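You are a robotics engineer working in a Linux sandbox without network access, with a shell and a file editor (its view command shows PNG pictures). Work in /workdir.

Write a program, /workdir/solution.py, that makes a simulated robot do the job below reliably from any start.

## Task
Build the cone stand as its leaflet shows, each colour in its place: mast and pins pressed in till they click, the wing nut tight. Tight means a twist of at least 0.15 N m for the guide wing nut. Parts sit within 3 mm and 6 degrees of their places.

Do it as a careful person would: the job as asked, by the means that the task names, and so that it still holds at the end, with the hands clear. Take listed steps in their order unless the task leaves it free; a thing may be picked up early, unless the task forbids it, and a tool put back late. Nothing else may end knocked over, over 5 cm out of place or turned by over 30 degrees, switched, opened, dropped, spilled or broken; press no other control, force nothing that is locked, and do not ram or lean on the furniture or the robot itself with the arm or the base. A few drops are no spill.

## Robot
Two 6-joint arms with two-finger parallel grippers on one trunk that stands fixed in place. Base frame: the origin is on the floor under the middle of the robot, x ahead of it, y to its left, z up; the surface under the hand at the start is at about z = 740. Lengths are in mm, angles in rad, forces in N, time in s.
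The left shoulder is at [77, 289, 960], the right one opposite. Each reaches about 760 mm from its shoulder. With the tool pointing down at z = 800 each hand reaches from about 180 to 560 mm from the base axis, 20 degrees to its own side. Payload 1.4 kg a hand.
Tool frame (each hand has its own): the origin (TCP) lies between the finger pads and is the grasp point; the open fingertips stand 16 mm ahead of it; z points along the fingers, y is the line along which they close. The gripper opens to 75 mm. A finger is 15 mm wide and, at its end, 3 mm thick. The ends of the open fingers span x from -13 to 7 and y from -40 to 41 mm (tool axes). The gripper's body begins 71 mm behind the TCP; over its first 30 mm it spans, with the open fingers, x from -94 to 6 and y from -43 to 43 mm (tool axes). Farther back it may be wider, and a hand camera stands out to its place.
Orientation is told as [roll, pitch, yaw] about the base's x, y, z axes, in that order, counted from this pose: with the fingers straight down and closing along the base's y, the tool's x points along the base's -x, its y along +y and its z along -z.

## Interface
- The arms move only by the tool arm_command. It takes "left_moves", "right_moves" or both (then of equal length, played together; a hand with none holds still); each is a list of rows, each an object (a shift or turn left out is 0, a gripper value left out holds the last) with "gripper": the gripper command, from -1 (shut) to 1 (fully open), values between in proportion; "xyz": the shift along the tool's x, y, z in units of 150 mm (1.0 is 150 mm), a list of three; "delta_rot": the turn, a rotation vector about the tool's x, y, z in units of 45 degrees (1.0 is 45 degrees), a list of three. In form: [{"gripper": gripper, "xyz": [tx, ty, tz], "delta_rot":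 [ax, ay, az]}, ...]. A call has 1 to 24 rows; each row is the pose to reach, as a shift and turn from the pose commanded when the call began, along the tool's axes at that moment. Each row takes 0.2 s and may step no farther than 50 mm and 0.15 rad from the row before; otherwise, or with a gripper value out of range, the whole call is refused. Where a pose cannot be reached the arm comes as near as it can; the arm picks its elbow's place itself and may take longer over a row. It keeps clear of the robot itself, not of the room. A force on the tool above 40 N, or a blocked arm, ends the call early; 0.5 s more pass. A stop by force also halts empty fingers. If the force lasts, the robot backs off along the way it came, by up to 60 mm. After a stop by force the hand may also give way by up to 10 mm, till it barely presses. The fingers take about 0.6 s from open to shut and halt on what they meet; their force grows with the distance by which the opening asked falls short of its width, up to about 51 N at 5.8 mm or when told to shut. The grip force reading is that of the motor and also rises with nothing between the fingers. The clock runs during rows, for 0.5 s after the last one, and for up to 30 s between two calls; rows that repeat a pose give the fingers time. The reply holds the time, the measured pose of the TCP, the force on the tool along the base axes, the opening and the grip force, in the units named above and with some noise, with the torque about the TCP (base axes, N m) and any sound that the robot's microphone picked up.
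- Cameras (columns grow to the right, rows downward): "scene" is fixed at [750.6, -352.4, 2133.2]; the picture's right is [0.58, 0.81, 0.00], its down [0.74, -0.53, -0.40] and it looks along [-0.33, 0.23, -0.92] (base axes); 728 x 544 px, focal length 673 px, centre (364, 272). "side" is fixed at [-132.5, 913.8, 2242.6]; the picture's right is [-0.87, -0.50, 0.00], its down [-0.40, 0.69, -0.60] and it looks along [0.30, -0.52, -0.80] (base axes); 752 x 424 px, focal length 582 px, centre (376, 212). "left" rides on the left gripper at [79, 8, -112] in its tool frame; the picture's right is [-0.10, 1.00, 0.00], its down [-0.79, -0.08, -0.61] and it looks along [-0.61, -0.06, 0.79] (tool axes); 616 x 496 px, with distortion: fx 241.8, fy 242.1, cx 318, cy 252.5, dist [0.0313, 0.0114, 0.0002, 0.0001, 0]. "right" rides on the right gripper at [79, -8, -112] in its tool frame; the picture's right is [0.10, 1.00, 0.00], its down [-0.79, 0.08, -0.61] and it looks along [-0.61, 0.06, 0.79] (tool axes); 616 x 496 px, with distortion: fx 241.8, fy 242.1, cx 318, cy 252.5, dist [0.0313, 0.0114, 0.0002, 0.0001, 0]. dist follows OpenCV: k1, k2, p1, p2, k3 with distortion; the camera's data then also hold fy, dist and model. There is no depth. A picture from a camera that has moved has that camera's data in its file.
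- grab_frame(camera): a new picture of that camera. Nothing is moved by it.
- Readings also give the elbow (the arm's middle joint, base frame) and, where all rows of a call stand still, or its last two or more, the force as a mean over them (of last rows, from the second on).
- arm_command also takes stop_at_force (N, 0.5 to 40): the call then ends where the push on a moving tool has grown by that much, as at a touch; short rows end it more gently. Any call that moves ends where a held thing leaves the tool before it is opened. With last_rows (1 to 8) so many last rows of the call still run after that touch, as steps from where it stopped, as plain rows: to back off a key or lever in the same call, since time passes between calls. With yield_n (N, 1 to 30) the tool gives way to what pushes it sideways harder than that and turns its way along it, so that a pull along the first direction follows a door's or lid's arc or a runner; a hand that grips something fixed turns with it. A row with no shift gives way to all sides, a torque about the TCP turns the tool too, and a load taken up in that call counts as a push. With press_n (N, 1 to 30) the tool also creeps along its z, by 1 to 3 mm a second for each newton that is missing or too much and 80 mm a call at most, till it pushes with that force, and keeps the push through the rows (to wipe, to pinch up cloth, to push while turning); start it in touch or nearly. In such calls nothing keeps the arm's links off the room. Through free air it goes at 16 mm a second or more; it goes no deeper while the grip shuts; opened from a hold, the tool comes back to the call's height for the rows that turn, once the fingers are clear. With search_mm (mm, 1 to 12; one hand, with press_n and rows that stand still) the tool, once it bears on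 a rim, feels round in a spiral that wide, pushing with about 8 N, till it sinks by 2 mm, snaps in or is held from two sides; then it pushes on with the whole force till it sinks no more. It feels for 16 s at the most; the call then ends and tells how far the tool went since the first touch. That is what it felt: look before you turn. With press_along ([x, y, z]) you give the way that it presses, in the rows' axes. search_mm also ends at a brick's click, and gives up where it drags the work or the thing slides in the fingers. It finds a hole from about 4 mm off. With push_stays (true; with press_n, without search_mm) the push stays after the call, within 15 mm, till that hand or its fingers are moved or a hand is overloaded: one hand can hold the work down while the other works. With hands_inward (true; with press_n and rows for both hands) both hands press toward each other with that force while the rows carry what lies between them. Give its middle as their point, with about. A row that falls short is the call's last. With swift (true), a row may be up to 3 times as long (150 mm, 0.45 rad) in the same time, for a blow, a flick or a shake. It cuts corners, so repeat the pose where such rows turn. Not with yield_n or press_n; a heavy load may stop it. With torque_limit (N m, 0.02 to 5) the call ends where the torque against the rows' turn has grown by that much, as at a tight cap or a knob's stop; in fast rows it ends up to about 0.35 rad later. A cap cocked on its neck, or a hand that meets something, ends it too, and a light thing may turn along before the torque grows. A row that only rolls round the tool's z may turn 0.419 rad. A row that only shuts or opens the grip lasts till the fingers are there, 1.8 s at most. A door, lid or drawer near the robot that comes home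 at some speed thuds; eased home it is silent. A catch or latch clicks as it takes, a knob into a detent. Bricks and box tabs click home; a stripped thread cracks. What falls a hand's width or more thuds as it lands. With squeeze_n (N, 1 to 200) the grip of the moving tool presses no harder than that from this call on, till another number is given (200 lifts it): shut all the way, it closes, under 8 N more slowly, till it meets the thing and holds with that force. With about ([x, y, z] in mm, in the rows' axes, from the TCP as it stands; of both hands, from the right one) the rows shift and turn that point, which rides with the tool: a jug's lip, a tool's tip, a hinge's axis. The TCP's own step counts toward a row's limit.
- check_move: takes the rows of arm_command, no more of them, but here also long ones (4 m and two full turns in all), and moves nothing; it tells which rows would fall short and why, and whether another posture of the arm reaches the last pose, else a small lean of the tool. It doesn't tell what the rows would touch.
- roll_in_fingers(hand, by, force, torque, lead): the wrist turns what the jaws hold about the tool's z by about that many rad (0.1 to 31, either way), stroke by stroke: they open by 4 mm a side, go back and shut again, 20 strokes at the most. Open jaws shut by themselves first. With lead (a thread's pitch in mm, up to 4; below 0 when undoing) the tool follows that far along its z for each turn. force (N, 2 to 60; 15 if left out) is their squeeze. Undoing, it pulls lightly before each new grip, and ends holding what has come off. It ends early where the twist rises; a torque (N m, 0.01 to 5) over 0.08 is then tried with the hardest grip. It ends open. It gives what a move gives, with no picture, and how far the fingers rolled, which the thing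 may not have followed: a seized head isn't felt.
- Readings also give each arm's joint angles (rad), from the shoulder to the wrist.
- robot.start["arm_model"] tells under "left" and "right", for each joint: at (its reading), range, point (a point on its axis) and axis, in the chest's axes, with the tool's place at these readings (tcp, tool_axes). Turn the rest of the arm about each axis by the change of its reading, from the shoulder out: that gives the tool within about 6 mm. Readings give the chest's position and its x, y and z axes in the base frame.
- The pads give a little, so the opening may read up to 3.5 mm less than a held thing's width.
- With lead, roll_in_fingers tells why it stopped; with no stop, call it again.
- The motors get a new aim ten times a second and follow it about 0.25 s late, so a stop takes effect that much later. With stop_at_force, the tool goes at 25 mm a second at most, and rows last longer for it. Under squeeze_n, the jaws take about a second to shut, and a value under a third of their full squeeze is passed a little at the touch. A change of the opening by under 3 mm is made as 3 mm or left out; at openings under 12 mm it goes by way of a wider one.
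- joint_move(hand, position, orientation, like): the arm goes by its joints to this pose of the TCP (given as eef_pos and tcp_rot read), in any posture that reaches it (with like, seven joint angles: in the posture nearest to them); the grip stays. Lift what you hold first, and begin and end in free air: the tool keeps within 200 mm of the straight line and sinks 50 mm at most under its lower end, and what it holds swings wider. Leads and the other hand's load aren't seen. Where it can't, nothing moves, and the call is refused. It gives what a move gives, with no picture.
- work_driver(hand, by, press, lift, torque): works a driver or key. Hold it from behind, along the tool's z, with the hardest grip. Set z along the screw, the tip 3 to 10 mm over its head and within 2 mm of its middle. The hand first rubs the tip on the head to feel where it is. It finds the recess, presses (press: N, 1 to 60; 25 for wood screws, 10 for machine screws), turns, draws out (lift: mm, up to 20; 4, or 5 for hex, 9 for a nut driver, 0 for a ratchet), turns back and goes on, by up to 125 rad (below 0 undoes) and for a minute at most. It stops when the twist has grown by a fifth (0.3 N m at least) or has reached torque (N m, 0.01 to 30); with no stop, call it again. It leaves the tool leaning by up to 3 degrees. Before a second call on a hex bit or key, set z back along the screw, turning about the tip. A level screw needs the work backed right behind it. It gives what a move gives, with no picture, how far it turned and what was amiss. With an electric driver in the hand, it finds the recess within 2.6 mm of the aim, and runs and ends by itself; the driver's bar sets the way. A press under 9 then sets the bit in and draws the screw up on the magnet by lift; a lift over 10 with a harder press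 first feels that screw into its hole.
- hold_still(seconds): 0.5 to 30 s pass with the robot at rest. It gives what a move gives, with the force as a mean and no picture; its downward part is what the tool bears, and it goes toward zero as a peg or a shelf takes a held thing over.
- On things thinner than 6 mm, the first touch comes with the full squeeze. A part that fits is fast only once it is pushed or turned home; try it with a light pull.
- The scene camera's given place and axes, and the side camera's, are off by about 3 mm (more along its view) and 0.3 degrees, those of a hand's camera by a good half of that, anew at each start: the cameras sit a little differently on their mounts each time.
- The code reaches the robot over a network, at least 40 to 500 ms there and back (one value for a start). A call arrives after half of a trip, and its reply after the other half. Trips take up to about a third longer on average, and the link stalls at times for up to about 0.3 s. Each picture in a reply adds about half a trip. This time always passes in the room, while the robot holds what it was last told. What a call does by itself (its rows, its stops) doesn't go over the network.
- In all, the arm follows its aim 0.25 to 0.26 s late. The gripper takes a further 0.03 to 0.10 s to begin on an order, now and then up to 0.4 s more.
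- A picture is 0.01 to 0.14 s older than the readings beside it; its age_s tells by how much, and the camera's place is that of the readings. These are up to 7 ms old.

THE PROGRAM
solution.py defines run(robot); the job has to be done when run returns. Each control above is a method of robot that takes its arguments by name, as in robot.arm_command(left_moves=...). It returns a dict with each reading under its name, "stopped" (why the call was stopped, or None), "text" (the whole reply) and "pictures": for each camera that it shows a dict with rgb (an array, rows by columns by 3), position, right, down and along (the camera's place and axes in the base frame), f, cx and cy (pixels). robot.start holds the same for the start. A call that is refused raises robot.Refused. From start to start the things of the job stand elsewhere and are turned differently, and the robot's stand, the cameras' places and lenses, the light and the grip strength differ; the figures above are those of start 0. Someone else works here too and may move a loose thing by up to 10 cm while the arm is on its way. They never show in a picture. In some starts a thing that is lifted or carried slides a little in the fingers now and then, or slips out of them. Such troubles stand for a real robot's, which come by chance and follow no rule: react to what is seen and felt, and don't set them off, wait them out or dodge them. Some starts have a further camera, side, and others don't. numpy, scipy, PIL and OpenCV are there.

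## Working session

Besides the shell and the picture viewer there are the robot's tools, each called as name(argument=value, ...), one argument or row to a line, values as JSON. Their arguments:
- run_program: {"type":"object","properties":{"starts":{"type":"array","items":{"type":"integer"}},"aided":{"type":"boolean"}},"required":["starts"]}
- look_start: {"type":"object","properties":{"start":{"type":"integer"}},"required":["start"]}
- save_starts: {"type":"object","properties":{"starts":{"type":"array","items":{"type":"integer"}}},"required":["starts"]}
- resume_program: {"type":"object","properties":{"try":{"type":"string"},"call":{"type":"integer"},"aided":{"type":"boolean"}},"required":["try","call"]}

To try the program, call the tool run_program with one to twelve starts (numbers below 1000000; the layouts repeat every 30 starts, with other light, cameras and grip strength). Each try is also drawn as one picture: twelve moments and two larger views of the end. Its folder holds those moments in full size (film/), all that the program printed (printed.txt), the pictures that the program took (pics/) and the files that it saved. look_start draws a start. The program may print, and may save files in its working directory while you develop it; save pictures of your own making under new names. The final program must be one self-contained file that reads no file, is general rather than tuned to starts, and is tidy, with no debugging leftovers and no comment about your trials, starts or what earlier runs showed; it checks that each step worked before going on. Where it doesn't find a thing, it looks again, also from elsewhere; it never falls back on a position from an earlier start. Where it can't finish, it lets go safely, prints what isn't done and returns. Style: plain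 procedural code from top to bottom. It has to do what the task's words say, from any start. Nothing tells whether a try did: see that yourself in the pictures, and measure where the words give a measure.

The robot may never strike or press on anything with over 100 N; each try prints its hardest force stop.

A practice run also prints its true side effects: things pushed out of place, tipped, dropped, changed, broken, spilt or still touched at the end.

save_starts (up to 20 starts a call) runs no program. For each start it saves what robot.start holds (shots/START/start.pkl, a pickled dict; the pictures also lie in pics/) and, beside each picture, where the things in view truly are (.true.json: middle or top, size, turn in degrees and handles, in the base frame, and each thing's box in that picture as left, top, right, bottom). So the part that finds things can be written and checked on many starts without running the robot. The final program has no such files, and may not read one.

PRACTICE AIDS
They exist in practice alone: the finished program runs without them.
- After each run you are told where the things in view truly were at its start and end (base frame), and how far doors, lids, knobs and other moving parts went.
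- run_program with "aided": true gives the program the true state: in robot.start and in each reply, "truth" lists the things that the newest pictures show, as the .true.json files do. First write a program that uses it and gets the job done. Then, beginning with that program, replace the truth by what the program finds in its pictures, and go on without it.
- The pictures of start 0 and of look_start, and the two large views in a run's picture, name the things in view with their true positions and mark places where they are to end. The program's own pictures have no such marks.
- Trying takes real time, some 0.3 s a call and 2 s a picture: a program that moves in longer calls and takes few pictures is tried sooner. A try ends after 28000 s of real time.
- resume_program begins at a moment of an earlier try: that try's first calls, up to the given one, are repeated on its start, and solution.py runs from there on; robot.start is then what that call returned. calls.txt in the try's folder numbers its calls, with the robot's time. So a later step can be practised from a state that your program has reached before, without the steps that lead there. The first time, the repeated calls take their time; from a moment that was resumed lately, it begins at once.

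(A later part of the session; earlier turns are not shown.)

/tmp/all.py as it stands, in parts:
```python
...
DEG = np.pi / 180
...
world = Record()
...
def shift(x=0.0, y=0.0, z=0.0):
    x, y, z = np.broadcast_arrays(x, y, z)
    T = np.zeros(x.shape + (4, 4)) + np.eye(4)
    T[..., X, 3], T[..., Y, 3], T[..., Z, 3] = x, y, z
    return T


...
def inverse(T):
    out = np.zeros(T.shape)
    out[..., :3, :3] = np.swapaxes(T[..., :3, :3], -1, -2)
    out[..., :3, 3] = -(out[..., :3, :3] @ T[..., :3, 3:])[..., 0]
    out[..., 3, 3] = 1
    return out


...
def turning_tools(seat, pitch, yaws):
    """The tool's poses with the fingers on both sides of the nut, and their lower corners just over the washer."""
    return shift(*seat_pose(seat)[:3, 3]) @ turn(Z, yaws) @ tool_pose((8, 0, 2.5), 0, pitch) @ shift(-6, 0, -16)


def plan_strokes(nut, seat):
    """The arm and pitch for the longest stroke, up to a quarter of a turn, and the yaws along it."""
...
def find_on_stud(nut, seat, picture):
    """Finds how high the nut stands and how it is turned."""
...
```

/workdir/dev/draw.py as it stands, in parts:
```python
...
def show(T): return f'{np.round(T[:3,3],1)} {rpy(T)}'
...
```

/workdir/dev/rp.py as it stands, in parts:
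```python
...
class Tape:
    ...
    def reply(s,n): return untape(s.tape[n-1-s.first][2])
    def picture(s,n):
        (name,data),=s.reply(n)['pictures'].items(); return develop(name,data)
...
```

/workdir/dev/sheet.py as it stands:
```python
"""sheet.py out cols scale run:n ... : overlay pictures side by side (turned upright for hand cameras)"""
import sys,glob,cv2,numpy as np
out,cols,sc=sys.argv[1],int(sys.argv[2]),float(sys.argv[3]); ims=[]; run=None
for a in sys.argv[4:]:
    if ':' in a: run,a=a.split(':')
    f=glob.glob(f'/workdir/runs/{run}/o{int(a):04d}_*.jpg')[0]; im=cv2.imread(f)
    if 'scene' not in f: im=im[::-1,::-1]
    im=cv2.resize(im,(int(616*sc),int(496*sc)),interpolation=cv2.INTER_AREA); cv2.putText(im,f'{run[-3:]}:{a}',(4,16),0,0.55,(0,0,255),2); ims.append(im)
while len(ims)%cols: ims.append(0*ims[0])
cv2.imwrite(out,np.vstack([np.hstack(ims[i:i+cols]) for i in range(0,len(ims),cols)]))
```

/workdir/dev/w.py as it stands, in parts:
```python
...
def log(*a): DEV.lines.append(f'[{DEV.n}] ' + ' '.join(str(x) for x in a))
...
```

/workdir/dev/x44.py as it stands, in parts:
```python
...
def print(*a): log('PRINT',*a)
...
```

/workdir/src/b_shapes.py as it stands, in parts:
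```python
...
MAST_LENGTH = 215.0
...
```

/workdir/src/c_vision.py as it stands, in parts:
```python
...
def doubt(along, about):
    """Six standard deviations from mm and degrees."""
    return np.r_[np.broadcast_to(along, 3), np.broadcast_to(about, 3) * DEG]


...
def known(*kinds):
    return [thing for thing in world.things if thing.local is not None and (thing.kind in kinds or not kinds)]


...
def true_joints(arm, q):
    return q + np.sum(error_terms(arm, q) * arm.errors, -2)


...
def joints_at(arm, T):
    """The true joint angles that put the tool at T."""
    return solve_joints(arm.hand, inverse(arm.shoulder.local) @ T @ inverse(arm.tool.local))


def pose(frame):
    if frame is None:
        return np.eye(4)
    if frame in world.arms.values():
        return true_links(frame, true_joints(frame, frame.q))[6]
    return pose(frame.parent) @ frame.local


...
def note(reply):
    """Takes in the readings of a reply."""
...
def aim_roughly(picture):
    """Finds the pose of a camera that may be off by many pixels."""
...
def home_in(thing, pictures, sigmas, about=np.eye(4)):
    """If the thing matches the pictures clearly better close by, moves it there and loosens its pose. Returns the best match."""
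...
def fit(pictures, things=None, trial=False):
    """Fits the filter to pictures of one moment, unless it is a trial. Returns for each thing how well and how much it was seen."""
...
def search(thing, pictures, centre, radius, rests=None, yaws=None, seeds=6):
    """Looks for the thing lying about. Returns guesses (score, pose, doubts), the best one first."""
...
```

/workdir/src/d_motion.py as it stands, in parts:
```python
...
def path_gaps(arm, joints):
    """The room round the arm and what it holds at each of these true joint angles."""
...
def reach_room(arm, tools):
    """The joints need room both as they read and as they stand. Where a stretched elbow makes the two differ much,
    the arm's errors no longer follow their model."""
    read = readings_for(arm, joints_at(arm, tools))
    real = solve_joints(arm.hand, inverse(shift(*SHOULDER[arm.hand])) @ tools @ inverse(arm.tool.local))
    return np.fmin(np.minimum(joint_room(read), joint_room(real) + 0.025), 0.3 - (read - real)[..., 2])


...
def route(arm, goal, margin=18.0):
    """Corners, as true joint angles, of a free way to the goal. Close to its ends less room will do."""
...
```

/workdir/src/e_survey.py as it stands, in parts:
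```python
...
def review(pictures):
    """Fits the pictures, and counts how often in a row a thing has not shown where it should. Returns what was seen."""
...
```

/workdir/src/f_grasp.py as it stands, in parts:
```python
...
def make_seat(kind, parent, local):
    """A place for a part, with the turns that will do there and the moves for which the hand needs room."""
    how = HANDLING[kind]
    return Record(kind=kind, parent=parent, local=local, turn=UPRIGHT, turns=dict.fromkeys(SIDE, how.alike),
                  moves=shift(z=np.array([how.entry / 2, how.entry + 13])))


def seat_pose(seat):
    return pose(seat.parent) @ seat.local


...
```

```bash
cd /workdir && sed -n '1481,1520p' runs/049_start152/log.txt | cut -c1-150 | grep -v CHECK; cat > /tmp/a1.py <<'EOF'
import sys; sys.path.insert(0,'/workdir/dev'); import rp
t=ck('/workdir/runs/049_start152/ck_0796.bin')
nut=next(x for x in world.things if x.kind=='nut'); mast,=known('mast')
seat=make_seat('nut',mast,shift(0,0,MAST_LENGTH+14))
world.variety=0
arm,pitch,yaws=plan_strokes(nut,seat)
print(arm.hand,pitch/DEG,yaws/DEG)
for h in (0,10,20,28):
    T=shift(z=h)@turning_tools(seat,pitch,yaws)
    print(h,np.round(reach_room(arm,T),2))
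arm.opening=48
J=joints_at(arm,T)
print(np.round(path_gaps(arm,J),0))
print(np.round(true_joints(arm,arm.q),2), path_gaps(arm,true_joints(arm,arm.q)[None]))
for i in (0,4,8,12):
    print(np.round(J[i],2),[route(arm,J[i],m) is not None for m in (18,7,1)])
EOF
OMP_NUM_THREADS=1 python3 /tmp/a1.py
```

```text
[796] STROKES right 0.88 57.5 [ 75. -15.]
[796] TROUBLE no free way for the right arm 
[796] STROKES right 1.00 57.5 [ 75. -15.]
[796] TROUBLE no free way for the right arm 
[796] STROKES right 0.88 57.5 [ 75. -15.]
[796] TROUBLE no free way for the right arm 
[796] STROKES right 1.25 55.0 [ 75. -15.]
[796] TROUBLE no free way for the right arm 
[796] STROKES right 0.91 57.5 [ 75. -15.]
[796] TROUBLE no free way for the right arm 
[796] STROKES right 1.36 52.5 [ 70. -15.]
[796] TROUBLE no free way for the right arm 
[796] STROKES right 1.17 57.5 [ 75. -15.]
[796] TROUBLE no free way for the right arm 
right 57.5 [ 75.  70.  65.  60.  55.  50.  45.  40.  35.  30.  25.  20.  15.  10.   5.   0.  -5. -10. -15.]
0 [0.13 0.21 0.26 0.3  0.33 0.35 0.37 0.38 0.39 0.39 0.39 0.39 0.38 0.37 0.35 0.33 0.3  0.26 0.22]
10 [0.1  0.18 0.24 0.28 0.31 0.34 0.35 0.37 0.38 0.38 0.38 0.38 0.37 0.36 0.34 0.32 0.28 0.25 0.19]
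20 [0.05 0.16 0.22 0.26 0.29 0.32 0.34 0.35 0.36 0.37 0.37 0.36 0.35 0.34 0.32 0.3  0.27 0.22 0.17]
28 [-1.    0.13  0.2   0.24  0.28  0.31  0.33  0.34  0.35  0.35  0.35  0.35  0.34  0.33  0.31  0.28  0.25  0.2   0.14]
[nan 40. 40. 40. 40. 40. 40. 40. 40. 40. 40. 40. 40. 40. 40. 40. 40. 40. 40.]
[-0.35 -0.49  1.73  1.01  1.59 -0.  ] [40.]
numpy/linalg/_linalg.py:2431: RuntimeWarning: invalid value encountered in det
  r = _umath_linalg.det(a, signature=signature)
Traceback (most recent call last):
  File "/tmp/a1.py", line 16, in <module>
    print(np.round(J[i],2),[route(arm,J[i],m) is not None for m in (18,7,1)])
                            ~~~~~^^^^^^^^^^^^
  File "/workdir/src/d_motion.py", line 96, in route
    if free(start, goal):
       ~~~~^^^^^^^^^^^^^
  File "/workdir/src/d_motion.py", line 82, in free
    joints = between(arm, a, b, 14, 0.07)
  File "/workdir/src/d_motion.py", line 70, in between
    steps = pose_step(inverse(tools[:-1]) @ tools[1:])
  File "/workdir/src/a_geometry.py", line 81, in pose_step
    return np.concatenate([T[..., :3, 3], Rotation.from_matrix(T[..., :3, :3]).as_rotvec()], -1)
                                          ~~~~~~~~~~~~~~~~~~~~^^^^^^^^^^^^^^^^
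  File "scipy/spatial/transform/_rotation.pyx", line 1159, in scipy.spatial.transform._rotation.Rotation.from_matrix
numpy.linalg.LinAlgError: SVD did not converge
```

```bash
cd /workdir && n=$(grep -n "STEP washer" runs/049_start168/log.txt | cut -d: -f1); tail -n +$n runs/049_start168/log.txt | grep -v "  off \|  fit \|  home" | cut -c1-150 | sed -n '20,125p'
```

```text
[868]     l 2  t 1386.1 [468.8, 59.1, 1005.5] F [3.7, -2.3, 0.6] M [0.03, 0.07, -0.05] w 17.4 8.2
[869] in hand [-2.   0.1 -1.2] [-0.   0.  -0.2] [0.73 0.33 0.38 0.8  0.77 0.83]
[869] rel [ 0.99 -0.81 17.64] [0.83 0.37 0.44 0.8  0.78 0.88]
[870]     l 2  t 1387.4 [467.4, 59.6, 1003.3] F [2.6, -2.4, 1.1] M [0.04, 0.05, 0.02] w 17.4 8.2
[870] CHECKPOINT above washer cpu 122 wall 2124 MB 209
[871]     l 4  t 1388.8 [468.2, 60.3, 996.2] F [0.3, -0.3, 2.0] M [-0.01, -0.02, 0.03] w 17.4 8.3
[871]    sink [-0.29 -0.64  8.59]
[872]     l 3  t 1390.0 [468.7, 60.2, 995.8] F [0.5, -0.6, 4.9] M [-0.05, -0.01, 0.02] w 17.4 8.3
[873]     l 3  t 1391.2 [467.7, 61.3, 993.9] F [0.5, -0.4, 2.3] M [0.07, -0.04, 0.05] w 17.4 8.0
[873]    sink [-0.86  0.04  6.54]
[874]     l 3  t 1392.4 [468.6, 59.7, 994.1] F [0.8, -0.1, 3.0] M [-0.05, -0.04, 0.04] w 17.4 8.6
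[875]     l 4  t 1393.8 [468.5, 60.0, 993.7] F [1.0, -1.5, 3.5] M [-0.03, -0.12, 0.02] w 17.4 8.3
[875]    sink [ 0.43 -0.38  6.2 ]
[876]     l 4  t 1395.2 [468.6, 59.9, 994.5] F [1.8, -1.4, 1.5] M [0.01, 0.05, -0.01] w 17.4 8.3
[877]     l 1  t 1396.2 [468.9, 59.9, 994.9] F [1.9, -1.6, 1.3] M [0.01, -0.01, -0.03] w 26.4 0.1
[878]     l 7  t 1398.2 [437.0, 57.0, 1019.0] F [1.6, 0.0, -1.8] M [-0.05, 0.04, -0.05] w 26.4 0.1
[879] CONFIRM washer 0.74/31 -0.19 [-0.1  0.6 -1.3] [-0.9 -0.3 -0.7] [0.7  0.36 0.48 1.44 1.58 1.75]
[879] CHECKPOINT done washer cpu 122 wall 2191 MB 209
[879] STEP nut
[880] HUNT nut
[881]     l 14  t 1402.3 [370.7, 476.8, 1098.6] F [3.9, 1.0, 4.9] M [0.02, -0.05, 0.09] w 26.4 0.0
[882]     l 13  t 1405.5 [99.5, 560.6, 1138.6] F [0.7, 0.9, 2.7] M [0.06, 0.02, 0.0] w 26.4 0.0
[883]     r 11  t 1408.3 [105.3, -558.6, 1141.4] F [1.3, 1.0, -0.8] M [0.01, 0.01, -0.06] w 44.8 0.1
[885]     r 17  t 1414.3 [374.5, -337.8, 804.0] F [0.8, -0.5, 1.5] M [0.03, 0.02, 0.05] w 44.8 0.0
[887]     r 11  t 1418.7 [374.1, -317.5, 797.8] F [4.6, -0.9, -2.1] M [-0.04, 0.09, -0.06] w 44.8 0.1
[888]     r 11  t 1421.5 [372.2, -279.7, 819.5] F [2.2, -1.5, -2.0] M [0.02, 0.09, -0.06] w 44.8 0.0
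[889] PLAN nut ('right', 65, '2.7', '[ 354.4 -295.6  764.6] [-174.9  -31.6   80.6]')
[890]     r 17  t 1427.5 [360.5, -289.7, 862.0] F [-2.5, 1.6, -1.1] M [-0.07, -0.08, -0.01] w 47.9 0.1
[891]     r 17  t 1431.5 [353.9, -317.6, 804.2] F [-2.2, 2.4, 0.9] M [-0.09, -0.01, 0.05] w 47.9 0.2
[892] moved [-0.4 -0.6  0. ] [-0.9  1.  -1.1] [0.32 0.48 0.21 1.05 0.88 1.35]
[893]     r 4  t 1433.2 [354.7, -304.2, 782.1] F [-1.4, -1.6, 2.6] M [-0.05, 0.08, 0.02] w 47.9 0.1
[894] moved [-0.7 -0.6  0.2] [-1.4  1.3 -1.6] [0.24 0.43 0.16 0.98 0.65 1.22]
[895]     r 3  t 1434.7 [357.1, -298.7, 772.4] F [-0.4, -0.8, 1.8] M [-0.06, 0.04, 0.0] w 47.9 0.0
[896]     r 2  t 1435.7 [354.2, -297.7, 770.0] F [0.4, -1.3, 1.4] M [0.0, 0.07, -0.02] w 47.9 0.0
[897]     r 2  t 1436.7 [354.4, -297.6, 769.5] F [0.7, -1.3, 1.9] M [-0.13, 0.01, 0.0] w 47.9 0.1
[897] off [-0.4  0.7 -0. ] [-0.2 -0.  -0.2]
[898]     r 1 {'squeeze_n': 30} t 1438.1 [354.7, -295.9, 769.4] F [-0.2, -0.9, 2.0] M [-0.06, -0.03, 0.04] w 34.3 25.5
[899]     r 4  t 1439.5 [355.2, -295.8, 784.4] F [0.8, -1.9, -2.9] M [0.01, -0.07, 0.04] w 34.3 26.1
[900] in hand [-1.4 -0.2  1.7] [ 0.2 -0.2 -0.2] [0.28 0.63 0.18 1.06 0.67 0.74]
[901]     r 16  t 1443.7 [473.0, -136.9, 896.7] F [2.2, -0.2, -0.4] M [0.03, 0.12, -0.01] w 34.3 26.2
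[902]     r 15  t 1447.3 [467.6, 52.2, 1027.0] F [-0.8, -1.4, 1.6] M [-0.04, 0.08, 0.01] w 34.3 25.7
[903] in hand [-1.4 -0.2  1.7] [ 0.4 -0.3 -0.2] [0.26 0.66 0.17 1.04 0.57 0.73]
[903] rel [-1.23 -0.02 28.54] [0.32 0.73 0.25 1.04 0.57 0.78]
[904]     r 4  t 1449.1 [471.0, 51.4, 1014.7] F [0.1, 1.1, 1.4] M [-0.11, 0.02, -0.03] w 34.3 25.3
[905] in hand [-1.4 -0.2  1.6] [ 0.6 -0.4 -0.3] [0.26 0.69 0.17 1.02 0.52 0.72]
[905] rel [ 0.47  0.47 16.49] [0.31 0.74 0.24 1.01 0.52 0.77]
[906]     r 2  t 1450.4 [471.4, 50.9, 1012.5] F [0.8, 0.5, 1.8] M [-0.05, 0.06, -0.05] w 34.3 25.7
[907]     r 2  t 1451.4 [469.9, 51.6, 1008.5] F [4.3, 2.7, 1.7] M [-0.02, 0.05, -0.01] w 34.3 25.9
[908]     r 2  t 1452.4 [468.6, 51.9, 1007.7] F [1.4, 0.3, -1.9] M [0.03, -0.02, 0.03] w 34.3 26.1
[909]     r 2  t 1453.9 [466.9, 52.2, 1008.8] F [1.9, 1.6, -0.6] M [-0.01, 0.01, 0.02] w 34.1 29.0
[909] CHECKPOINT above nut cpu 128 wall 2267 MB 209
[910] in hand [-1.4 -0.1  1.6] [ 0.8 -0.6 -0.2] [0.27 0.72 0.17 1.   0.48 0.72]
[911]     l 11  t 1457.1 [377.7, 427.7, 1085.0] F [-1.0, 0.3, 1.4] M [-0.03, 0.04, 0.03] w 26.4 0.1
[912]     l 10  t 1459.7 [403.1, 127.0, 1024.7] F [3.1, -0.4, 2.1] M [0.03, 0.12, 0.09] w 26.4 0.1
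[913] in hand [-1.6 -0.1  2.3] [ 0.8 -0.6 -0.2] [0.23 0.46 0.26 1.   0.51 0.72]
[914]     l 12  t 1463.2 [310.9, 396.1, 1139.3] F [1.3, 0.8, 2.1] M [0.01, 0.03, -0.08] w 26.4 0.0
[915]     r 2  t 1464.2 [468.0, 50.9, 1009.0] F [-1.0, 0.5, -2.8] M [-0.02, 0.01, -0.02] w 34.1 29.5
[916]     r 2  t 1465.2 [469.4, 49.8, 1009.5] F [0.2, 1.0, -1.8] M [-0.02, 0.06, 0.03] w 34.1 29.5
[916] CHECKPOINT aimed cpu 129 wall 2348 MB 209
[917]     r 3  t 1466.4 [472.8, 52.0, 1012.1] F [-1.1, 0.0, 0.6] M [0.01, -0.04, -0.02] w 34.0 29.2
[918]     r 4  t 1467.8 [469.5, 50.5, 1005.0] F [-1.6, 0.2, 0.6] M [0.05, 0.0, 0.02] w 33.9 27.4
[918]    sink [-0.2  -0.54  6.2 ]
[919]     r 3  t 1469.0 [469.0, 51.7, 1005.3] F [-0.4, 0.0, 2.5] M [-0.04, 0.1, 0.04] w 33.8 27.8
[920]     r 4  t 1470.4 [469.1, 51.4, 1004.4] F [-1.2, -1.6, 2.5] M [0.05, -0.07, 0.0] w 33.8 27.7
[920]    sink [-0.07 -0.25  5.55]
[921]     r 13  t 1473.6 [465.5, 61.5, 1002.1] F [-5.6, -10.3, -0.5] M [0.03, -0.03, 0.1] w 33.5 25.7
[922]     r 4  t 1475.8 [462.1, 60.9, 1006.6] F [4.1, 10.3, 5.3] M [-0.06, -0.01, -0.05] w 2.8 49.8 stopped in row 4 (right hand): the held thing left
[922] TROUBLE the nut has left the fingers 
[922] CHECKPOINT trouble cpu 129 wall 2427 MB 209
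[923]     r 1  t 1477.0 [461.7, 61.5, 1005.8] F [1.2, 2.3, 1.2] M [-0.04, 0.03, -0.01] w 43.1 0.1
[924]     r 6  t 1478.8 [434.6, 71.1, 1016.5] F [-1.0, -3.1, -0.5] M [0.07, 0.04, 0.02] w 43.1 0.0
[925] HUNT nut
[926]     r 14  t 1482.7 [465.2, -186.0, 1123.6] F [5.3, 4.9, 3.5] M [-0.02, -0.06, -0.1] w 43.1 0.0
[927]     r 13  t 1485.9 [308.2, -390.4, 1143.6] F [2.3, 1.2, 2.7] M [0.03, 0.04, -0.05] w 43.1 0.1
[928]     l 16  t 1489.7 [490.2, 30.4, 1046.3] F [-4.5, 2.2, -2.0] M [0.0, 0.07, 0.05] w 26.4 0.1
[930]     l 15  t 1493.8 [410.1, 471.3, 1126.4] F [4.6, 2.0, 4.9] M [0.06, -0.02, 0.02] w 26.4 0.2
[931]     l 15  t 1497.4 [100.2, 560.8, 1138.5] F [0.3, -0.3, 1.6] M [0.05, 0.03, 0.02] w 26.4 0.0
[932]     r 11  t 1500.3 [102.0, -560.9, 1144.5] F [2.0, 1.6, 1.9] M [0.08, 0.02, -0.07] w 43.1 0.0
[934]     l 15  t 1507.5 [329.2, 482.6, 1115.4] F [-3.9, -1.1, -6.0] M [0.01, -0.05, 0.05] w 26.4 0.0
[935]     l 15  t 1511.2 [400.0, 165.4, 1028.9] F [-4.0, 1.9, -3.1] M [-0.02, -0.06, 0.06] w 26.4 0.1
[936]     l 15  t 1514.8 [308.8, -41.2, 880.2] F [-0.9, 5.1, 0.2] M [0.04, 0.06, -0.02] w 26.4 0.0
[938]     l 17  t 1521.3 [357.3, 147.5, 1024.4] F [-0.9, -0.3, -1.3] M [0.0, -0.07, -0.05] w 26.4 0.1
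[939]     l 17  t 1525.3 [306.5, 395.1, 1141.7] F [2.2, -0.8, 2.7] M [0.03, 0.09, -0.01] w 26.4 0.0
[940]     r 11  t 1528.2 [381.6, -443.9, 988.9] F [-2.8, 1.0, -0.5] M [-0.05, 0.05, 0.05] w 43.1 0.1
[941]     r 11  t 1531.0 [392.8, -148.0, 824.9] F [-1.3, -0.2, 1.0] M [-0.04, -0.01, 0.04] w 43.1 0.0
[943]     r 16  t 1537.1 [311.0, -388.1, 1141.7] F [0.4, 1.3, -2.6] M [0.01, -0.08, 0.02] w 43.1 0.1
[944]     l 16  t 1541.0 [440.1, 257.3, 787.4] F [-2.9, -0.3, 0.2] M [0.05, 0.05, -0.04] w 26.4 0.1
[946]     l 8  t 1546.1 [446.9, 203.7, 923.8] F [-2.0, 0.6, -2.5] M [0.04, -0.04, -0.01] w 26.4 0.1
[948]     l 15  t 1554.8 [401.4, 225.7, 901.8] F [3.1, -0.5, -0.2] M [0.08, 0.0, 0.05] w 26.4 0.2
[949]     l 14  t 1558.2 [425.7, 219.2, 874.2] F [-0.6, -0.9, 0.9] M [0.02, 0.01, 0.03] w 26.4 0.1
[950] HUNT nut
[951]     l 18  t 1565.8 [479.4, 27.2, 1049.7] F [-9.6, 3.4, -6.0] M [-0.02, 0.0, -0.04] w 26.4 0.0
[953]     l 15  t 1570.0 [394.2, 472.8, 1132.1] F [-1.9, -0.3, -1.3] M [0.04, -0.01, -0.13] w 26.4 0.0
[954]     l 14  t 1573.4 [101.5, 561.7, 1140.9] F [1.9, -1.0, -0.4] M [0.01, 0.03, 0.01] w 26.4 0.0
[955]     r 11  t 1576.2 [103.6, -558.9, 1141.5] F [1.4, 1.0, -0.1] M [0.02, -0.01, -0.05] w 43.1 0.0
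[957]     l 15  t 1583.3 [319.4, 462.3, 1089.1] F [-5.4, -1.3, -5.7] M [0.04, -0.11, -0.02] w 26.4 0.1
[958]     l 15  t 1586.9 [385.6, 150.1, 1020.5] F [-0.7, 1.8, -1.1] M [-0.05, 0.01, 0.05] w 26.4 0.1
[959]     l 14  t 1590.3 [311.9, -41.1, 880.1] F [-3.0, 4.0, -0.4] M [0.0, 0.06, 0.01] w 26.4 0.0
[961]     l 17  t 1596.9 [360.6, 140.7, 1028.6] F [3.6, -4.7, 3.2] M [0.11, 0.06, -0.02] w 26.4 0.1
[962]     l 17  t 1600.9 [309.3, 396.5, 1139.6] F [2.5, -0.3, 3.4] M [0.02, 0.02, 0.01] w 26.4 0.1
[963]     r 11  t 1603.8 [382.7, -445.2, 983.3] F [1.0, -1.1, 2.4] M [0.05, 0.08, 0.07] w 43.1 0.2
[964]     r 11  t 1606.7 [388.2, -146.2, 815.7] F [-0.1, -0.8, 1.7] M [-0.05, 0.01, 0.03] w 43.1 0.0
[966]     r 16  t 1612.7 [308.5, -389.6, 1140.1] F [0.7, 1.0, -2.8] M [0.0, -0.09, -0.04] w 43.1 0.2
[967]     l 16  t 1616.6 [443.5, 263.8, 788.0] F [-5.4, -0.1, 0.8] M [-0.01, 0.05, -0.01] w 26.4 0.1
[969]     l 8  t 1621.6 [445.9, 201.6, 923.1] F [-0.4, 0.6, -1.3] M [0.03, -0.09, -0.07] w 26.4 0.1
[971]     l 16  t 1630.5 [398.5, 228.9, 902.1] F [-1.2, -0.2, 1.3] M [0.04, 0.04, 0.03] w 26.4 0.2
```

```bash
cd /workdir && python3 dev/sheet.py /tmp/s.png 3 0.85 049_start168:879 049_start168:910 049_start168:913 049_start168:929 049_start168:937 049_start168:952; sed -n '/^\[929\]/p' runs/049_start168/log.txt | cut -c1-200; grep -n "^\[922\]" runs/049_start168/log.txt | cut -c1-600;  n=$(grep -n "TROUBLE the nut has left" runs/049_start167/log.txt | cut -d: -f1); sed -n "$((n-22)),$((n+14))p" runs/049_start167/log.txt | grep -v "  off \|  fit " | cut -c1-150
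```

```text
[929]   fit left boar:0.89/152 guid:0.75/223 mast:0.82/19 whit:0.69/42 wash:0.67/24
[929]   home nut 0.42 gain 0.22 [ 1.01  0.89  0.23  9.72 -2.46  5.55]
[929]   fit left nut:0.51/115
1636:[922]     r 4  t 1475.8 [462.1, 60.9, 1006.6] F [4.1, 10.3, 5.3] M [-0.06, -0.01, -0.05] w 2.8 49.8 stopped in row 4 (right hand): the held thing left the tool; the commanded pose is now the measured one
1637:[922] TROUBLE the nut has left the fingers 
1638:[922] CHECKPOINT trouble cpu 129 wall 2427 MB 209
[996]     r 13  t 1556.7 [331.7, -367.2, 821.2] F [2.2, -3.1, -1.7] M [0.08, 0.06, 0.04] w 27.8 0.1
[997]   home nut 0.44 gain 0.18 [-0.85 -0.27 -0.57 10.79  1.39 -2.39]
[997] PLAN nut ('right', 66, '2.0', '[ 334.7 -378.2  765.8] [-176.7  -21.6  174.8]')
[998]     r 18  t 1562.1 [343.1, -378.0, 807.1] F [-4.8, 0.7, 0.9] M [0.05, -0.09, 0.02] w 46.8 0.1
[999] moved [-0.3  0.  -0.1] [ 0.  -0.   0.3] [0.28 0.42 0.22 1.24 0.83 0.95]
[1000]     r 4  t 1563.8 [333.8, -379.5, 780.6] F [0.2, 1.1, 1.7] M [0.04, 0.02, 0.02] w 46.8 0.0
[1001] moved [-0.2 -0.1 -0.1] [ 0.1 -0.1  0.4] [0.22 0.41 0.17 1.08 0.61 0.86]
[1002]     r 3  t 1565.4 [331.0, -379.2, 770.2] F [1.4, 0.5, 1.7] M [0.05, 0.02, 0.02] w 46.8 0.1
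[1003]     r 2  t 1566.5 [329.0, -379.7, 767.4] F [0.9, 0.1, 0.4] M [0.05, 0.02, 0.01] w 46.8 0.1
[1004]     r 2  t 1567.5 [328.4, -379.7, 766.6] F [-2.3, 1.1, 2.3] M [0.06, 0.0, -0.07] w 46.8 0.1
[1004] off [-0.3  0.1  1.6] [ 0.   0.1 -0.2]
[1005]     r 1 {'squeeze_n': 30} t 1569.0 [328.4, -379.2, 766.5] F [0.9, 0.0, -0.1] M [0.03, -0.03, -0.01] w 34.4 27.0
[1006]     r 5  t 1570.6 [327.8, -379.1, 779.5] F [0.7, -0.3, -1.7] M [0.01, -0.07, 0.01] w 34.4 26.4
[1007] in hand [-0.3  0.   1. ] [ 0.1 -0.2 -0.1] [0.27 0.61 0.19 1.04 0.67 0.7 ]
[1008]     r 17  t 1574.3 [368.8, -359.3, 872.7] F [-3.5, 0.0, 0.2] M [0.01, -0.01, -0.03] w 1.6 0.1 heard: thud stopped in row 9 (right hand): the he
[1008] TROUBLE the nut has left the fingers 
[1008] CHECKPOINT trouble cpu 130 wall 2974 MB 213
[1009] HUNT nut
[1010]     l 11  t 1577.5 [100.7, 560.7, 1136.3] F [0.5, -1.5, 0.6] M [-0.01, 0.06, 0.03] w 26.4 0.0
[1011]     r 18  t 1581.8 [107.2, -565.2, 1145.5] F [1.8, -1.5, 2.8] M [0.04, 0.06, 0.02] w 0.0 41.5
[1013]     r 15  t 1587.4 [348.9, -477.5, 794.0] F [-0.9, -0.3, 1.3] M [0.07, 0.03, 0.01] w 0.0 41.3
[1015]     r 11  t 1593.6 [335.7, -436.8, 794.6] F [2.8, -2.6, -2.1] M [0.0, 0.09, -0.03] w 0.0 41.8
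[1016]     r 10  t 1596.2 [358.9, -408.9, 793.5] F [0.9, -2.2, -2.0] M [-0.03, 0.07, -0.03] w 0.0 41.4
[1017]   home nut 0.22 gain 0.18 [  0.01  -1.42  -1.9    1.12 -13.87   1.06]
```

View /tmp/s.png

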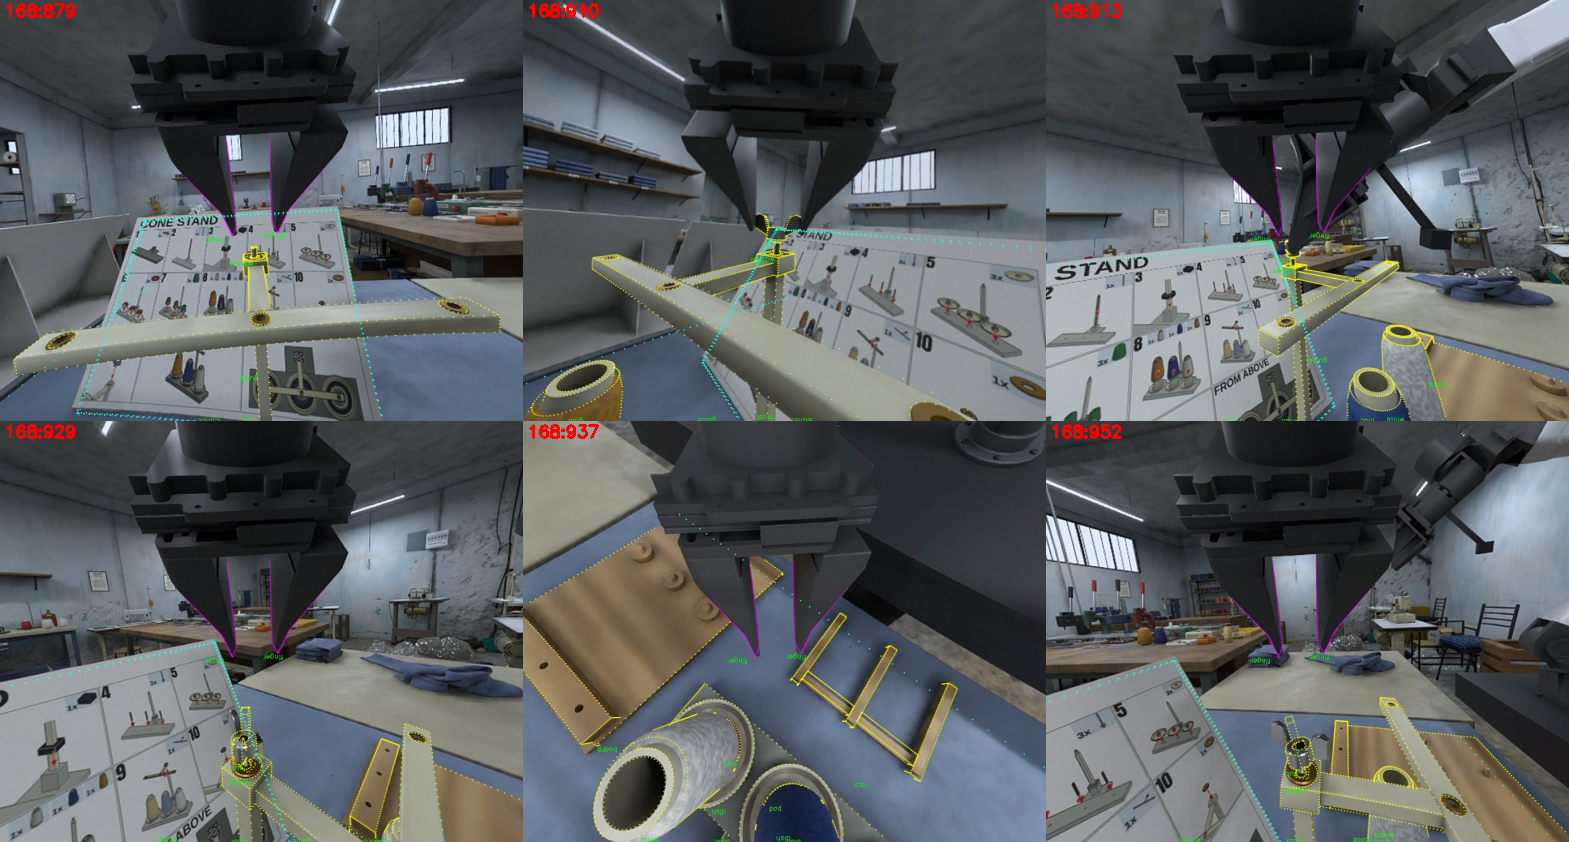

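```bash
cd /workdir && cat > /tmp/a1.py <<'EOF'
import sys; sys.path.insert(0,'/workdir/dev'); import rp, glob, re
def test(run,c,n):
    t=ck(f'/workdir/runs/{run}/ck_{c:04d}.bin')
    nut=next(x for x in world.things if x.kind=='nut'); mast,=known('mast')
    nut.local=nut.parent=None
    seat=make_seat('nut',mast,shift(0,0,MAST_LENGTH+14))
    note(t.reply(n-1)); p=t.picture(n)
    if n!=c: aim_roughly(p)
    review([p])
    find_on_stud(nut,seat,p)
    s=home_in(nut,[p],doubt(0.3,(3,3,5)))
    q=fit([p],[nut]).get(nut,(0,0))
    print(run,n,'%.2f %.2f/%.0f'%(s,*q),show(inverse(seat_pose(seat))@pose(nut)))
test('049_start168',922,929); test('049_start168',922,952)
for r in sorted(glob.glob('/workdir/runs/049_*')):
    L=open(r+'/log.txt').read(); run=r.split('/')[-1]
    n=int(re.search(r'\[(\d+)\] CHECKPOINT done washer',L).group(1))
    try: test(run,n,n)
    except Exception as e: print(run,e)
    print('    ',re.findall(r'ON STUD (\S+)',L))
EOF
OMP_NUM_THREADS=1 python3 /tmp/a1.py; n=$(grep -n "TROUBLE the pad has left" runs/049_start162/log.txt | cut -d: -f1); sed -n "$((n-14)),$((n+40))p" runs/049_start162/log.txt | grep -v "  off \|  fit " | cut -c1-150;  grep "CONFIRM pad\|CONFIRM holder\|STEP pad" runs/049_start162/log.txt | cut -c1-150
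```

```text
049_start168 929 0.47 0.72/134 [0.  0.1 6.5] [ -1.4   0.1 155.2]
049_start168 952 0.55 0.75/152 [-0.3 -0.2  6.5] [ -0.8  -0.2 154.7]
049_start150 815 0.19 0.53/89 [-0.3 -0.1 -0.5] [ 4.3 -0.9 15.6]
     ['0.31', '0.32']
049_start152 727 0.16 0.38/101 [-0.  -0.5 -0.2] [ 3.1  4.5 32.3]
     []
049_start155 685 0.37 0.60/75 [ 0.1 -0.2 -0.5] [-1.7 -0.5  3.1]
     ['0.30', '0.39']
049_start157 832 0.07 0.41/70 [-0.   0.3 -0.4] [  0.   -0.2 170.3]
     ['0.30', '0.35']
049_start159 967 0.20 0.49/82 [0.1 0.4 5.8] [  4.9  -8.3 175.2]
     ['0.19', '0.19']
049_start162 884 0.32 0.38/115 [ 0.1  0.  -0.4] [  0.   -5.6 141. ]
     ['0.29', '0.35']
049_start163 774 0.19 0.57/68 [ 0.2  1.  -0.5] [  5.3  -2.9 170.5]
     ['0.34', '0.35']
049_start165 1046 0.26 0.51/116 [-0.3  0.5  6.6] [-0.5 -0.  21.4]
     ['0.34', '0.35']
049_start166 771 0.15 0.44/75 [-0.1  0.2 -0.2] [ 0.4 -4.3 -1.1]
     ['0.32', '0.31']
049_start167 955 0.03 0.41/76 [-0.1 -0.3 -0.2] [  0.2  -3.3 164.8]
     ['0.30', '0.32']
049_start168 879 0.30 0.46/115 [ 0.2 -0.1  0.3] [-0.1 -4.6 61.2]
     []
049_start169 695 0.35 0.43/112 [-0.2 -0.5  0.3] [-1.   2.2 52.2]
     ['0.30', '0.34']
[509]     r 2  t 809.6 [448.3, -462.3, 765.0] F [-1.8, 0.6, -1.2] M [-0.02, -0.05, 0.01] w 67.2 0.0
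[510]     r 2  t 810.8 [451.0, -464.4, 768.4] F [1.9, -0.4, -1.1] M [-0.01, 0.08, 0.03] w 67.2 0.1
[511]     r 2  t 811.9 [448.3, -463.7, 766.3] F [1.1, -0.5, -2.6] M [0.0, -0.05, 0.04] w 67.2 0.0
[511] off [ 0.4 -0.2  0. ] [0.1 0.2 0.2]
[512]     r 1  t 813.0 [448.0, -464.0, 766.1] F [1.8, -0.1, -1.6] M [-0.01, -0.06, 0.03] w 57.5 0.1
[513]     r 1 {'squeeze_n': 30} t 814.1 [448.2, -463.9, 766.5] F [0.8, 0.8, -1.5] M [0.0, -0.02, 0.03] w 50.2 2.0 stopped in row 1 (right hand): the h
[514]     r 4  t 815.7 [447.5, -462.7, 779.7] F [0.3, -0.2, -3.5] M [0.0, -0.09, 0.03] w 50.5 0.1
[515] in hand [0.8 0.1 0.5] [ 0.3 -0.4 -0.8] [0.6  0.33 0.26 0.47 0.58 0.77]
[516]     r 16  t 820.2 [534.5, -198.9, 873.1] F [-3.0, -1.2, 2.7] M [-0.02, 0.02, -0.05] w 50.5 0.1
[516] TROUBLE the pad has left the fingers 
[516] CHECKPOINT trouble cpu 47 wall 1193 MB 225
[517]     r 1  t 821.3 [534.5, -198.5, 873.3] F [-4.0, -1.3, 0.1] M [0.02, -0.01, 0.04] w 63.5 0.1
[518]     r 7  t 823.5 [502.5, -204.8, 895.7] F [4.8, -0.1, -0.4] M [0.0, -0.02, 0.0] w 63.5 0.1
[519]   home pad -0.34 gain 0.05 [-0.17 -0.6  -2.98  1.57 -1.82  0.65]
[519] CONFIRM pad 0.23/98 -0.95 [0. 0. 0.] [0. 0. 0.] [0.6 0.6 4.  1.5 1.5 1.5]
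[520]     r 20  t 829.0 [533.2, -175.8, 848.6] F [-6.2, 0.0, 0.0] M [-0.02, 0.01, -0.07] w 63.5 0.2
[521]   home pad -0.36 gain 0.11 [ 0.54 -0.19  1.75  0.54  0.79  1.46]
[521] CONFIRM pad 0.36/128 -0.96 [ 0.6 -0.3  6.6] [-6.2  0.2  1.5] [0.24 0.59 0.69 0.8  0.82 1.75]
[522]     r 3  t 831.0 [538.0, -245.7, 837.1] F [-10.8, 0.1, -0.8] M [-0.1, -0.04, -0.04] w 63.5 0.1
[523]   home pad -0.31 gain 0.05 [ 0.35 -0.1  -8.87  1.34  0.66 -0.58]
[523] CONFIRM pad 0.42/90 -0.96 [-0.4 -0.1  0.7] [-0.8 -0.5 -0. ] [0.32 0.58 0.52 1.02 0.95 1.5 ]
[523]   home pad -0.05 gain 0.09 [ 0.45  0.63 -1.37  0.23 -3.16 -0.5 ]
[523] CAUGHT? 0.54/59 [-1.5  1.8 63.9] [-22.2  -3.3   0.9]
[523] TROUBLE the pad has not come to rest in its place 
[523] CHECKPOINT trouble cpu 49 wall 1205 MB 225
[524] HUNT pad
[525]     l 11  t 835.7 [113.2, 569.3, 1147.6] F [0.4, 0.8, 1.8] M [-0.04, -0.04, -0.08] w 75.0 0.1
[526]     r 15  t 839.5 [358.8, -557.4, 1051.1] F [1.9, -1.1, 0.8] M [-0.02, 0.01, 0.01] w 63.5 0.0
[527]     r 14  t 843.0 [104.0, -563.7, 1147.4] F [1.4, -1.5, 2.8] M [0.04, 0.03, 0.04] w 63.5 0.1
[529]     r 14  t 848.3 [417.8, -445.4, 1000.5] F [-5.0, 1.7, -2.6] M [0.04, 0.07, -0.08] w 63.5 0.1
[530]     r 13  t 851.6 [432.1, -103.2, 815.6] F [-3.7, -2.9, 0.8] M [0.02, -0.04, -0.02] w 63.5 0.0
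[532]     r 12  t 855.8 [493.9, 2.3, 838.9] F [-8.0, -7.7, -0.7] M [0.09, -0.01, -0.07] w 63.5 0.0
[534]     r 7  t 859.0 [507.8, -79.2, 841.6] F [0.4, 1.2, 1.4] M [-0.02, 0.0, 0.02] w 63.5 0.2
[536]     r 16  t 864.1 [487.8, -114.7, 859.9] F [5.0, 3.7, -0.1] M [-0.04, 0.12, 0.04] w 63.5 0.2
[537]     r 16  t 868.1 [485.7, -161.3, 833.2] F [2.0, 1.7, -1.6] M [-0.02, 0.03, 0.03] w 63.5 0.1
[538] HUNT pad
[539]     r 14  t 872.7 [416.6, -505.5, 1016.2] F [0.1, 0.7, -2.8] M [-0.04, -0.08, -0.05] w 63.5 0.1
[540]     r 13  t 876.0 [101.8, -563.2, 1144.8] F [1.8, 0.8, -2.6] M [-0.05, -0.05, -0.09] w 63.5 0.1
[542]     r 11  t 880.0 [323.4, -590.2, 1008.9] F [-5.0, 4.8, -4.6] M [0.0, 0.02, -0.09] w 63.5 0.1
[439] STEP pad
[469] CONFIRM pad 0.66/60 0.01 [-0.1  0.1  1.9] [-2.6  4.4  1.1] [0.62 0.5  0.49 0.79 1.05 1.75]
[469] STEP pad
[501] CONFIRM pad 0.67/60 0.01 [0.3 0.1 1.5] [-3.   4.1 -0.5] [0.61 0.5  0.48 0.79 1.02 1.75]
[501] STEP pad
[519] CONFIRM pad 0.23/98 -0.95 [0. 0. 0.] [0. 0. 0.] [0.6 0.6 4.  1.5 1.5 1.5]
[521] CONFIRM pad 0.36/128 -0.96 [ 0.6 -0.3  6.6] [-6.2  0.2  1.5] [0.24 0.59 0.69 0.8  0.82 1.75]
[523] CONFIRM pad 0.42/90 -0.96 [-0.4 -0.1  0.7] [-0.8 -0.5 -0. ] [0.32 0.58 0.52 1.02 0.95 1.5 ]
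[577] CONFIRM pad 0.66/60 0.01 [0.3 0.1 2.2] [-0.2  4.9 -0.5] [0.69 0.4  0.48 0.57 1.19 1.75]
[610] CONFIRM holder 0.87/138 0.85 [0.7 0.2 0.1] [-0.7  1.1  0.2] [0.47 0.5  0.52 0.72 0.69 1.75]
[638] CONFIRM holder 0.87/138 0.52 [0.8 0.6 0.7] [-0.   0.6 -0.5] [0.58 0.38 0.58 0.6  0.83 1.75]
[668] CONFIRM holder 0.86/113 0.29 [0.2 0.3 0.1] [-0.4  1.9 -0.4] [0.57 0.34 0.38 0.56 1.01 1.75]
```

```bash
cd /workdir && n=$(grep -n "STEP dish" runs/049_start150/log.txt | head -1 | cut -d: -f1); sed -n "$((n-26)),$((n))p" runs/049_start150/log.txt | grep -v "  off \|  fit " | cut -c1-170; grep -c snap runs/049_start1*/log.txt; tail -n 12 runs/049_start150/printed.txt | cut -c1-300
```

```text
[234] rel [ 0.02 -0.78 20.77] [0.51 0.23 0.4  0.27 0.52 0.97]
[235]     r 2  t 504.0 [403.9, -169.2, 825.5] F [0.2, -0.8, 2.0] M [-0.01, 0.07, 0.03] w 4.7 51.2
[236]     r 2  t 505.2 [402.9, -172.0, 823.8] F [0.6, 1.8, 1.3] M [-0.01, -0.02, -0.01] w 4.7 50.4
[236] CHECKPOINT above pin cpu 49 wall 638 MB 211
[237]     r 3  t 506.6 [404.8, -172.4, 819.2] F [0.3, 0.4, 1.8] M [-0.04, 0.11, -0.01] w 4.7 51.3
[237]    sink [ 0.57 -0.29 10.49]
[238]     r 3  t 508.0 [405.0, -171.5, 817.0] F [-0.3, -0.1, 2.0] M [-0.01, 0.04, -0.01] w 4.7 51.3
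[239]     r 5  t 509.8 [404.0, -171.4, 814.7] F [1.0, -0.7, 6.6] M [-0.03, -0.05, -0.02] w 4.7 51.1
[240]     r 5  t 511.6 [405.2, -171.8, 815.6] F [-2.4, -1.6, -0.8] M [0.03, -0.02, -0.04] w 4.7 50.8
[240]    sink [ 0.8  -0.55  6.5 ]
[241]     r 3  t 513.0 [404.8, -171.0, 815.0] F [-2.3, -1.0, 3.1] M [0.01, 0.09, 0.01] w 4.7 50.9
[242]     r 5  t 514.8 [404.0, -171.4, 812.9] F [-0.1, -0.1, 4.5] M [0.04, -0.04, 0.05] w 4.7 51.5
[243]     r 5  t 516.5 [405.1, -171.1, 813.7] F [-1.0, 0.2, 0.3] M [-0.01, -0.03, 0.04] w 4.7 50.8
[243]    sink [ 0.85 -0.4   4.76]
[244]     r 7  t 518.7 [403.4, -172.0, 810.8] F [-1.4, -0.1, 9.2] M [0.04, -0.08, 0.01] w 4.7 50.2
[245]     r 4  t 520.3 [402.3, -172.2, 806.6] F [-0.4, -1.2, 11.5] M [0.01, -0.04, 0.04] w 4.7 51.2 heard: snap
[246]     r 8  t 522.7 [405.5, -171.7, 808.4] F [-2.8, -0.7, 0.6] M [0.0, -0.08, 0.07] w 4.7 51.1
[247]     r 1  t 523.9 [405.6, -172.1, 808.4] F [-2.3, 0.1, -0.1] M [0.06, -0.09, -0.01] w 13.7 0.1
[248]     r 7  t 526.1 [392.0, -174.6, 844.8] F [0.8, -0.7, -2.9] M [0.06, -0.04, 0.0] w 13.7 0.0
[249]   home pin 0.91 gain 0.14 [ 0.55  0.11  0.67 -0.55  1.84  0.27]
[249] CONFIRM pin 0.81/139 0.63 [0.5 0.  0.4] [-0.5  2.2  0.3] [0.4  0.32 0.45 0.51 0.75 1.17]
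[249] CHECKPOINT done pin cpu 49 wall 680 MB 211
[249] STEP dish
runs/049_start150/log.txt:4
runs/049_start152/log.txt:4
runs/049_start155/log.txt:4
runs/049_start157/log.txt:4
runs/049_start159/log.txt:4
runs/049_start162/log.txt:4
runs/049_start163/log.txt:4
runs/049_start165/log.txt:4
runs/049_start166/log.txt:4
runs/049_start167/log.txt:4
runs/049_start168/log.txt:4
runs/049_start169/log.txt:4
mast: the mast does not show its ends
pad: the pad has left the fingers
holder: the holder is not where it was
gold: the gold cone stands off the middle
The cone stand is built.
```

```bash
cd /workdir && grep -h "ENDS" runs/049_start150/log.txt runs/049_start168/log.txt | cut -c1-70; for r in runs/049_start*; do echo $r $(grep -h "CENTRED" $r/log.txt | sed 's/CENTRED//' | tr '\n' ' '); done; ls runs/049_start162 | grep -v "^ck_\|^[0-9]" | head
```

```text
[22] ENDS 160 1 0.08424321912422508 0.06383941910825343 -0.01083572578
[26] ENDS 93 1 -0.0015283162261529402 0.12955562537113488 0.0035204587
[31] ENDS -102 1 -0.0063903454516463076 0.28746419830550696 0.0
[35] ENDS 130 1 0.030073292277310964 0.21933773847150922 0.02808152989
[68] ENDS 0 0 1.5142242981516305 0.3950837637945431 0.1572956218569395
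[23] ENDS -78 0 0.4258427412752673 0.10869870169972205 0.0
[28] ENDS -77 0 0.4209705909830754 0.14280997962838712 0.0
[32] ENDS 12 0 0.005678435521604879 0.15863392125761752 6.940169196553
[35] ENDS -89 0 0.3175044454146897 0.00449372936265402 0.0
[113] ENDS -20 1 1.1944649909312464 0.2628288694537307 0.0
[119] ENDS -20 1 1.2628135273171668 0.28859990385534146 0.0
[128] ENDS 0 0 1.6929061760884876 0.15702131415175277 0.0
runs/049_start150 [613] [ 2.3 -2.77 0.27] [646] [-0.24 -1.32 0.39] [689] [-0.94 0.03 0.75] [731] [-1.44 -0.91 0.73]
runs/049_start152 [555] [-2.35 1.42 -0.03] [594] [0.47 0.23 0.49] [638] [0.07 1.33 0.53] [673] [1.23 0.15 0.84]
runs/049_start155 [548] [-0.94 0.07 0.24] [594] [ 1.75 -0.4 0.84] [631] [-0.84 -0.09 0.57]
runs/049_start157 [645] [ 1.48 -0.71 0.33] [695] [-0.87 1.19 0.69] [746] [-2.89 -0.46 0.57] [778] [ 0.66 -0.23 0.23]
runs/049_start159 [781] [1.1 0.18 0.59] [826] [ 0.91 -0.56 0.61] [876] [-0.78 0.77 0.3 ]
runs/049_start162 [726] [ 2.18 -0.26 0.47] [787] [-0.47 0.11 0.47] [824] [ 1.2 -0.05 0.77]
runs/049_start163 [628] [-0.15 0.47 0.66] [684] [ 1.05 -1.31 0.63] [716] [ 0.35 -0.04 0.61]
runs/049_start165 [566] [-1.11 1.83 0.4 ] [629] [-1.19 1.34 0.69] [668] [-0.11 -0.52 0.21]
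runs/049_start166 [610] [-0.63 -0.26 0.47] [653] [0.74 0.06 0.78] [702] [1.36 0.65 0.14]
runs/049_start167 [723] [ 0.85 -0.09 0.12] [774] [-0.28 -0.88 0.57] [834] [-3.11 -2.1 0.69] [874] [-0.1 0.02 0.37]
runs/049_start168 [703] [-0.37 1.07 0.53] [736] [-1.49 0.42 0.9 ] [778] [-0.37 0.52 0.31]
runs/049_start169 [544] [-0.73 -0.12 0.59] [601] [-1.98 1.23 0.97] [635] [-0.48 0.48 0.76]
calls.txt
film
film.png
log.txt
o0004_scene.jpg
o0007_left.jpg
o0009_left.jpg
o0011_left.jpg
o0015_right.jpg
o0017_right.jpg
```

```bash
cd /workdir && python3 dev/sheet.py /tmp/s.png 3 0.8 049_start150:4 049_start150:22 049_start150:68 049_start168:4 049_start168:23 049_start168:113; sed -n '/^\[35\]/,/^\[128\]/p' runs/049_start168/log.txt | grep "HUNT\|TROUBLE\|ENDS\|PLAN" | cut -c1-100
```

```text
[35] ENDS -89 0 0.3175044454146897 0.00449372936265402 0.0
[35] TROUBLE the mast does not show its ends 
[36] HUNT guide
[44] HUNT mast
[51] HUNT mast
[113] ENDS -20 1 1.1944649909312464 0.2628288694537307 0.0
[119] ENDS -20 1 1.2628135273171668 0.28859990385534146 0.0
```

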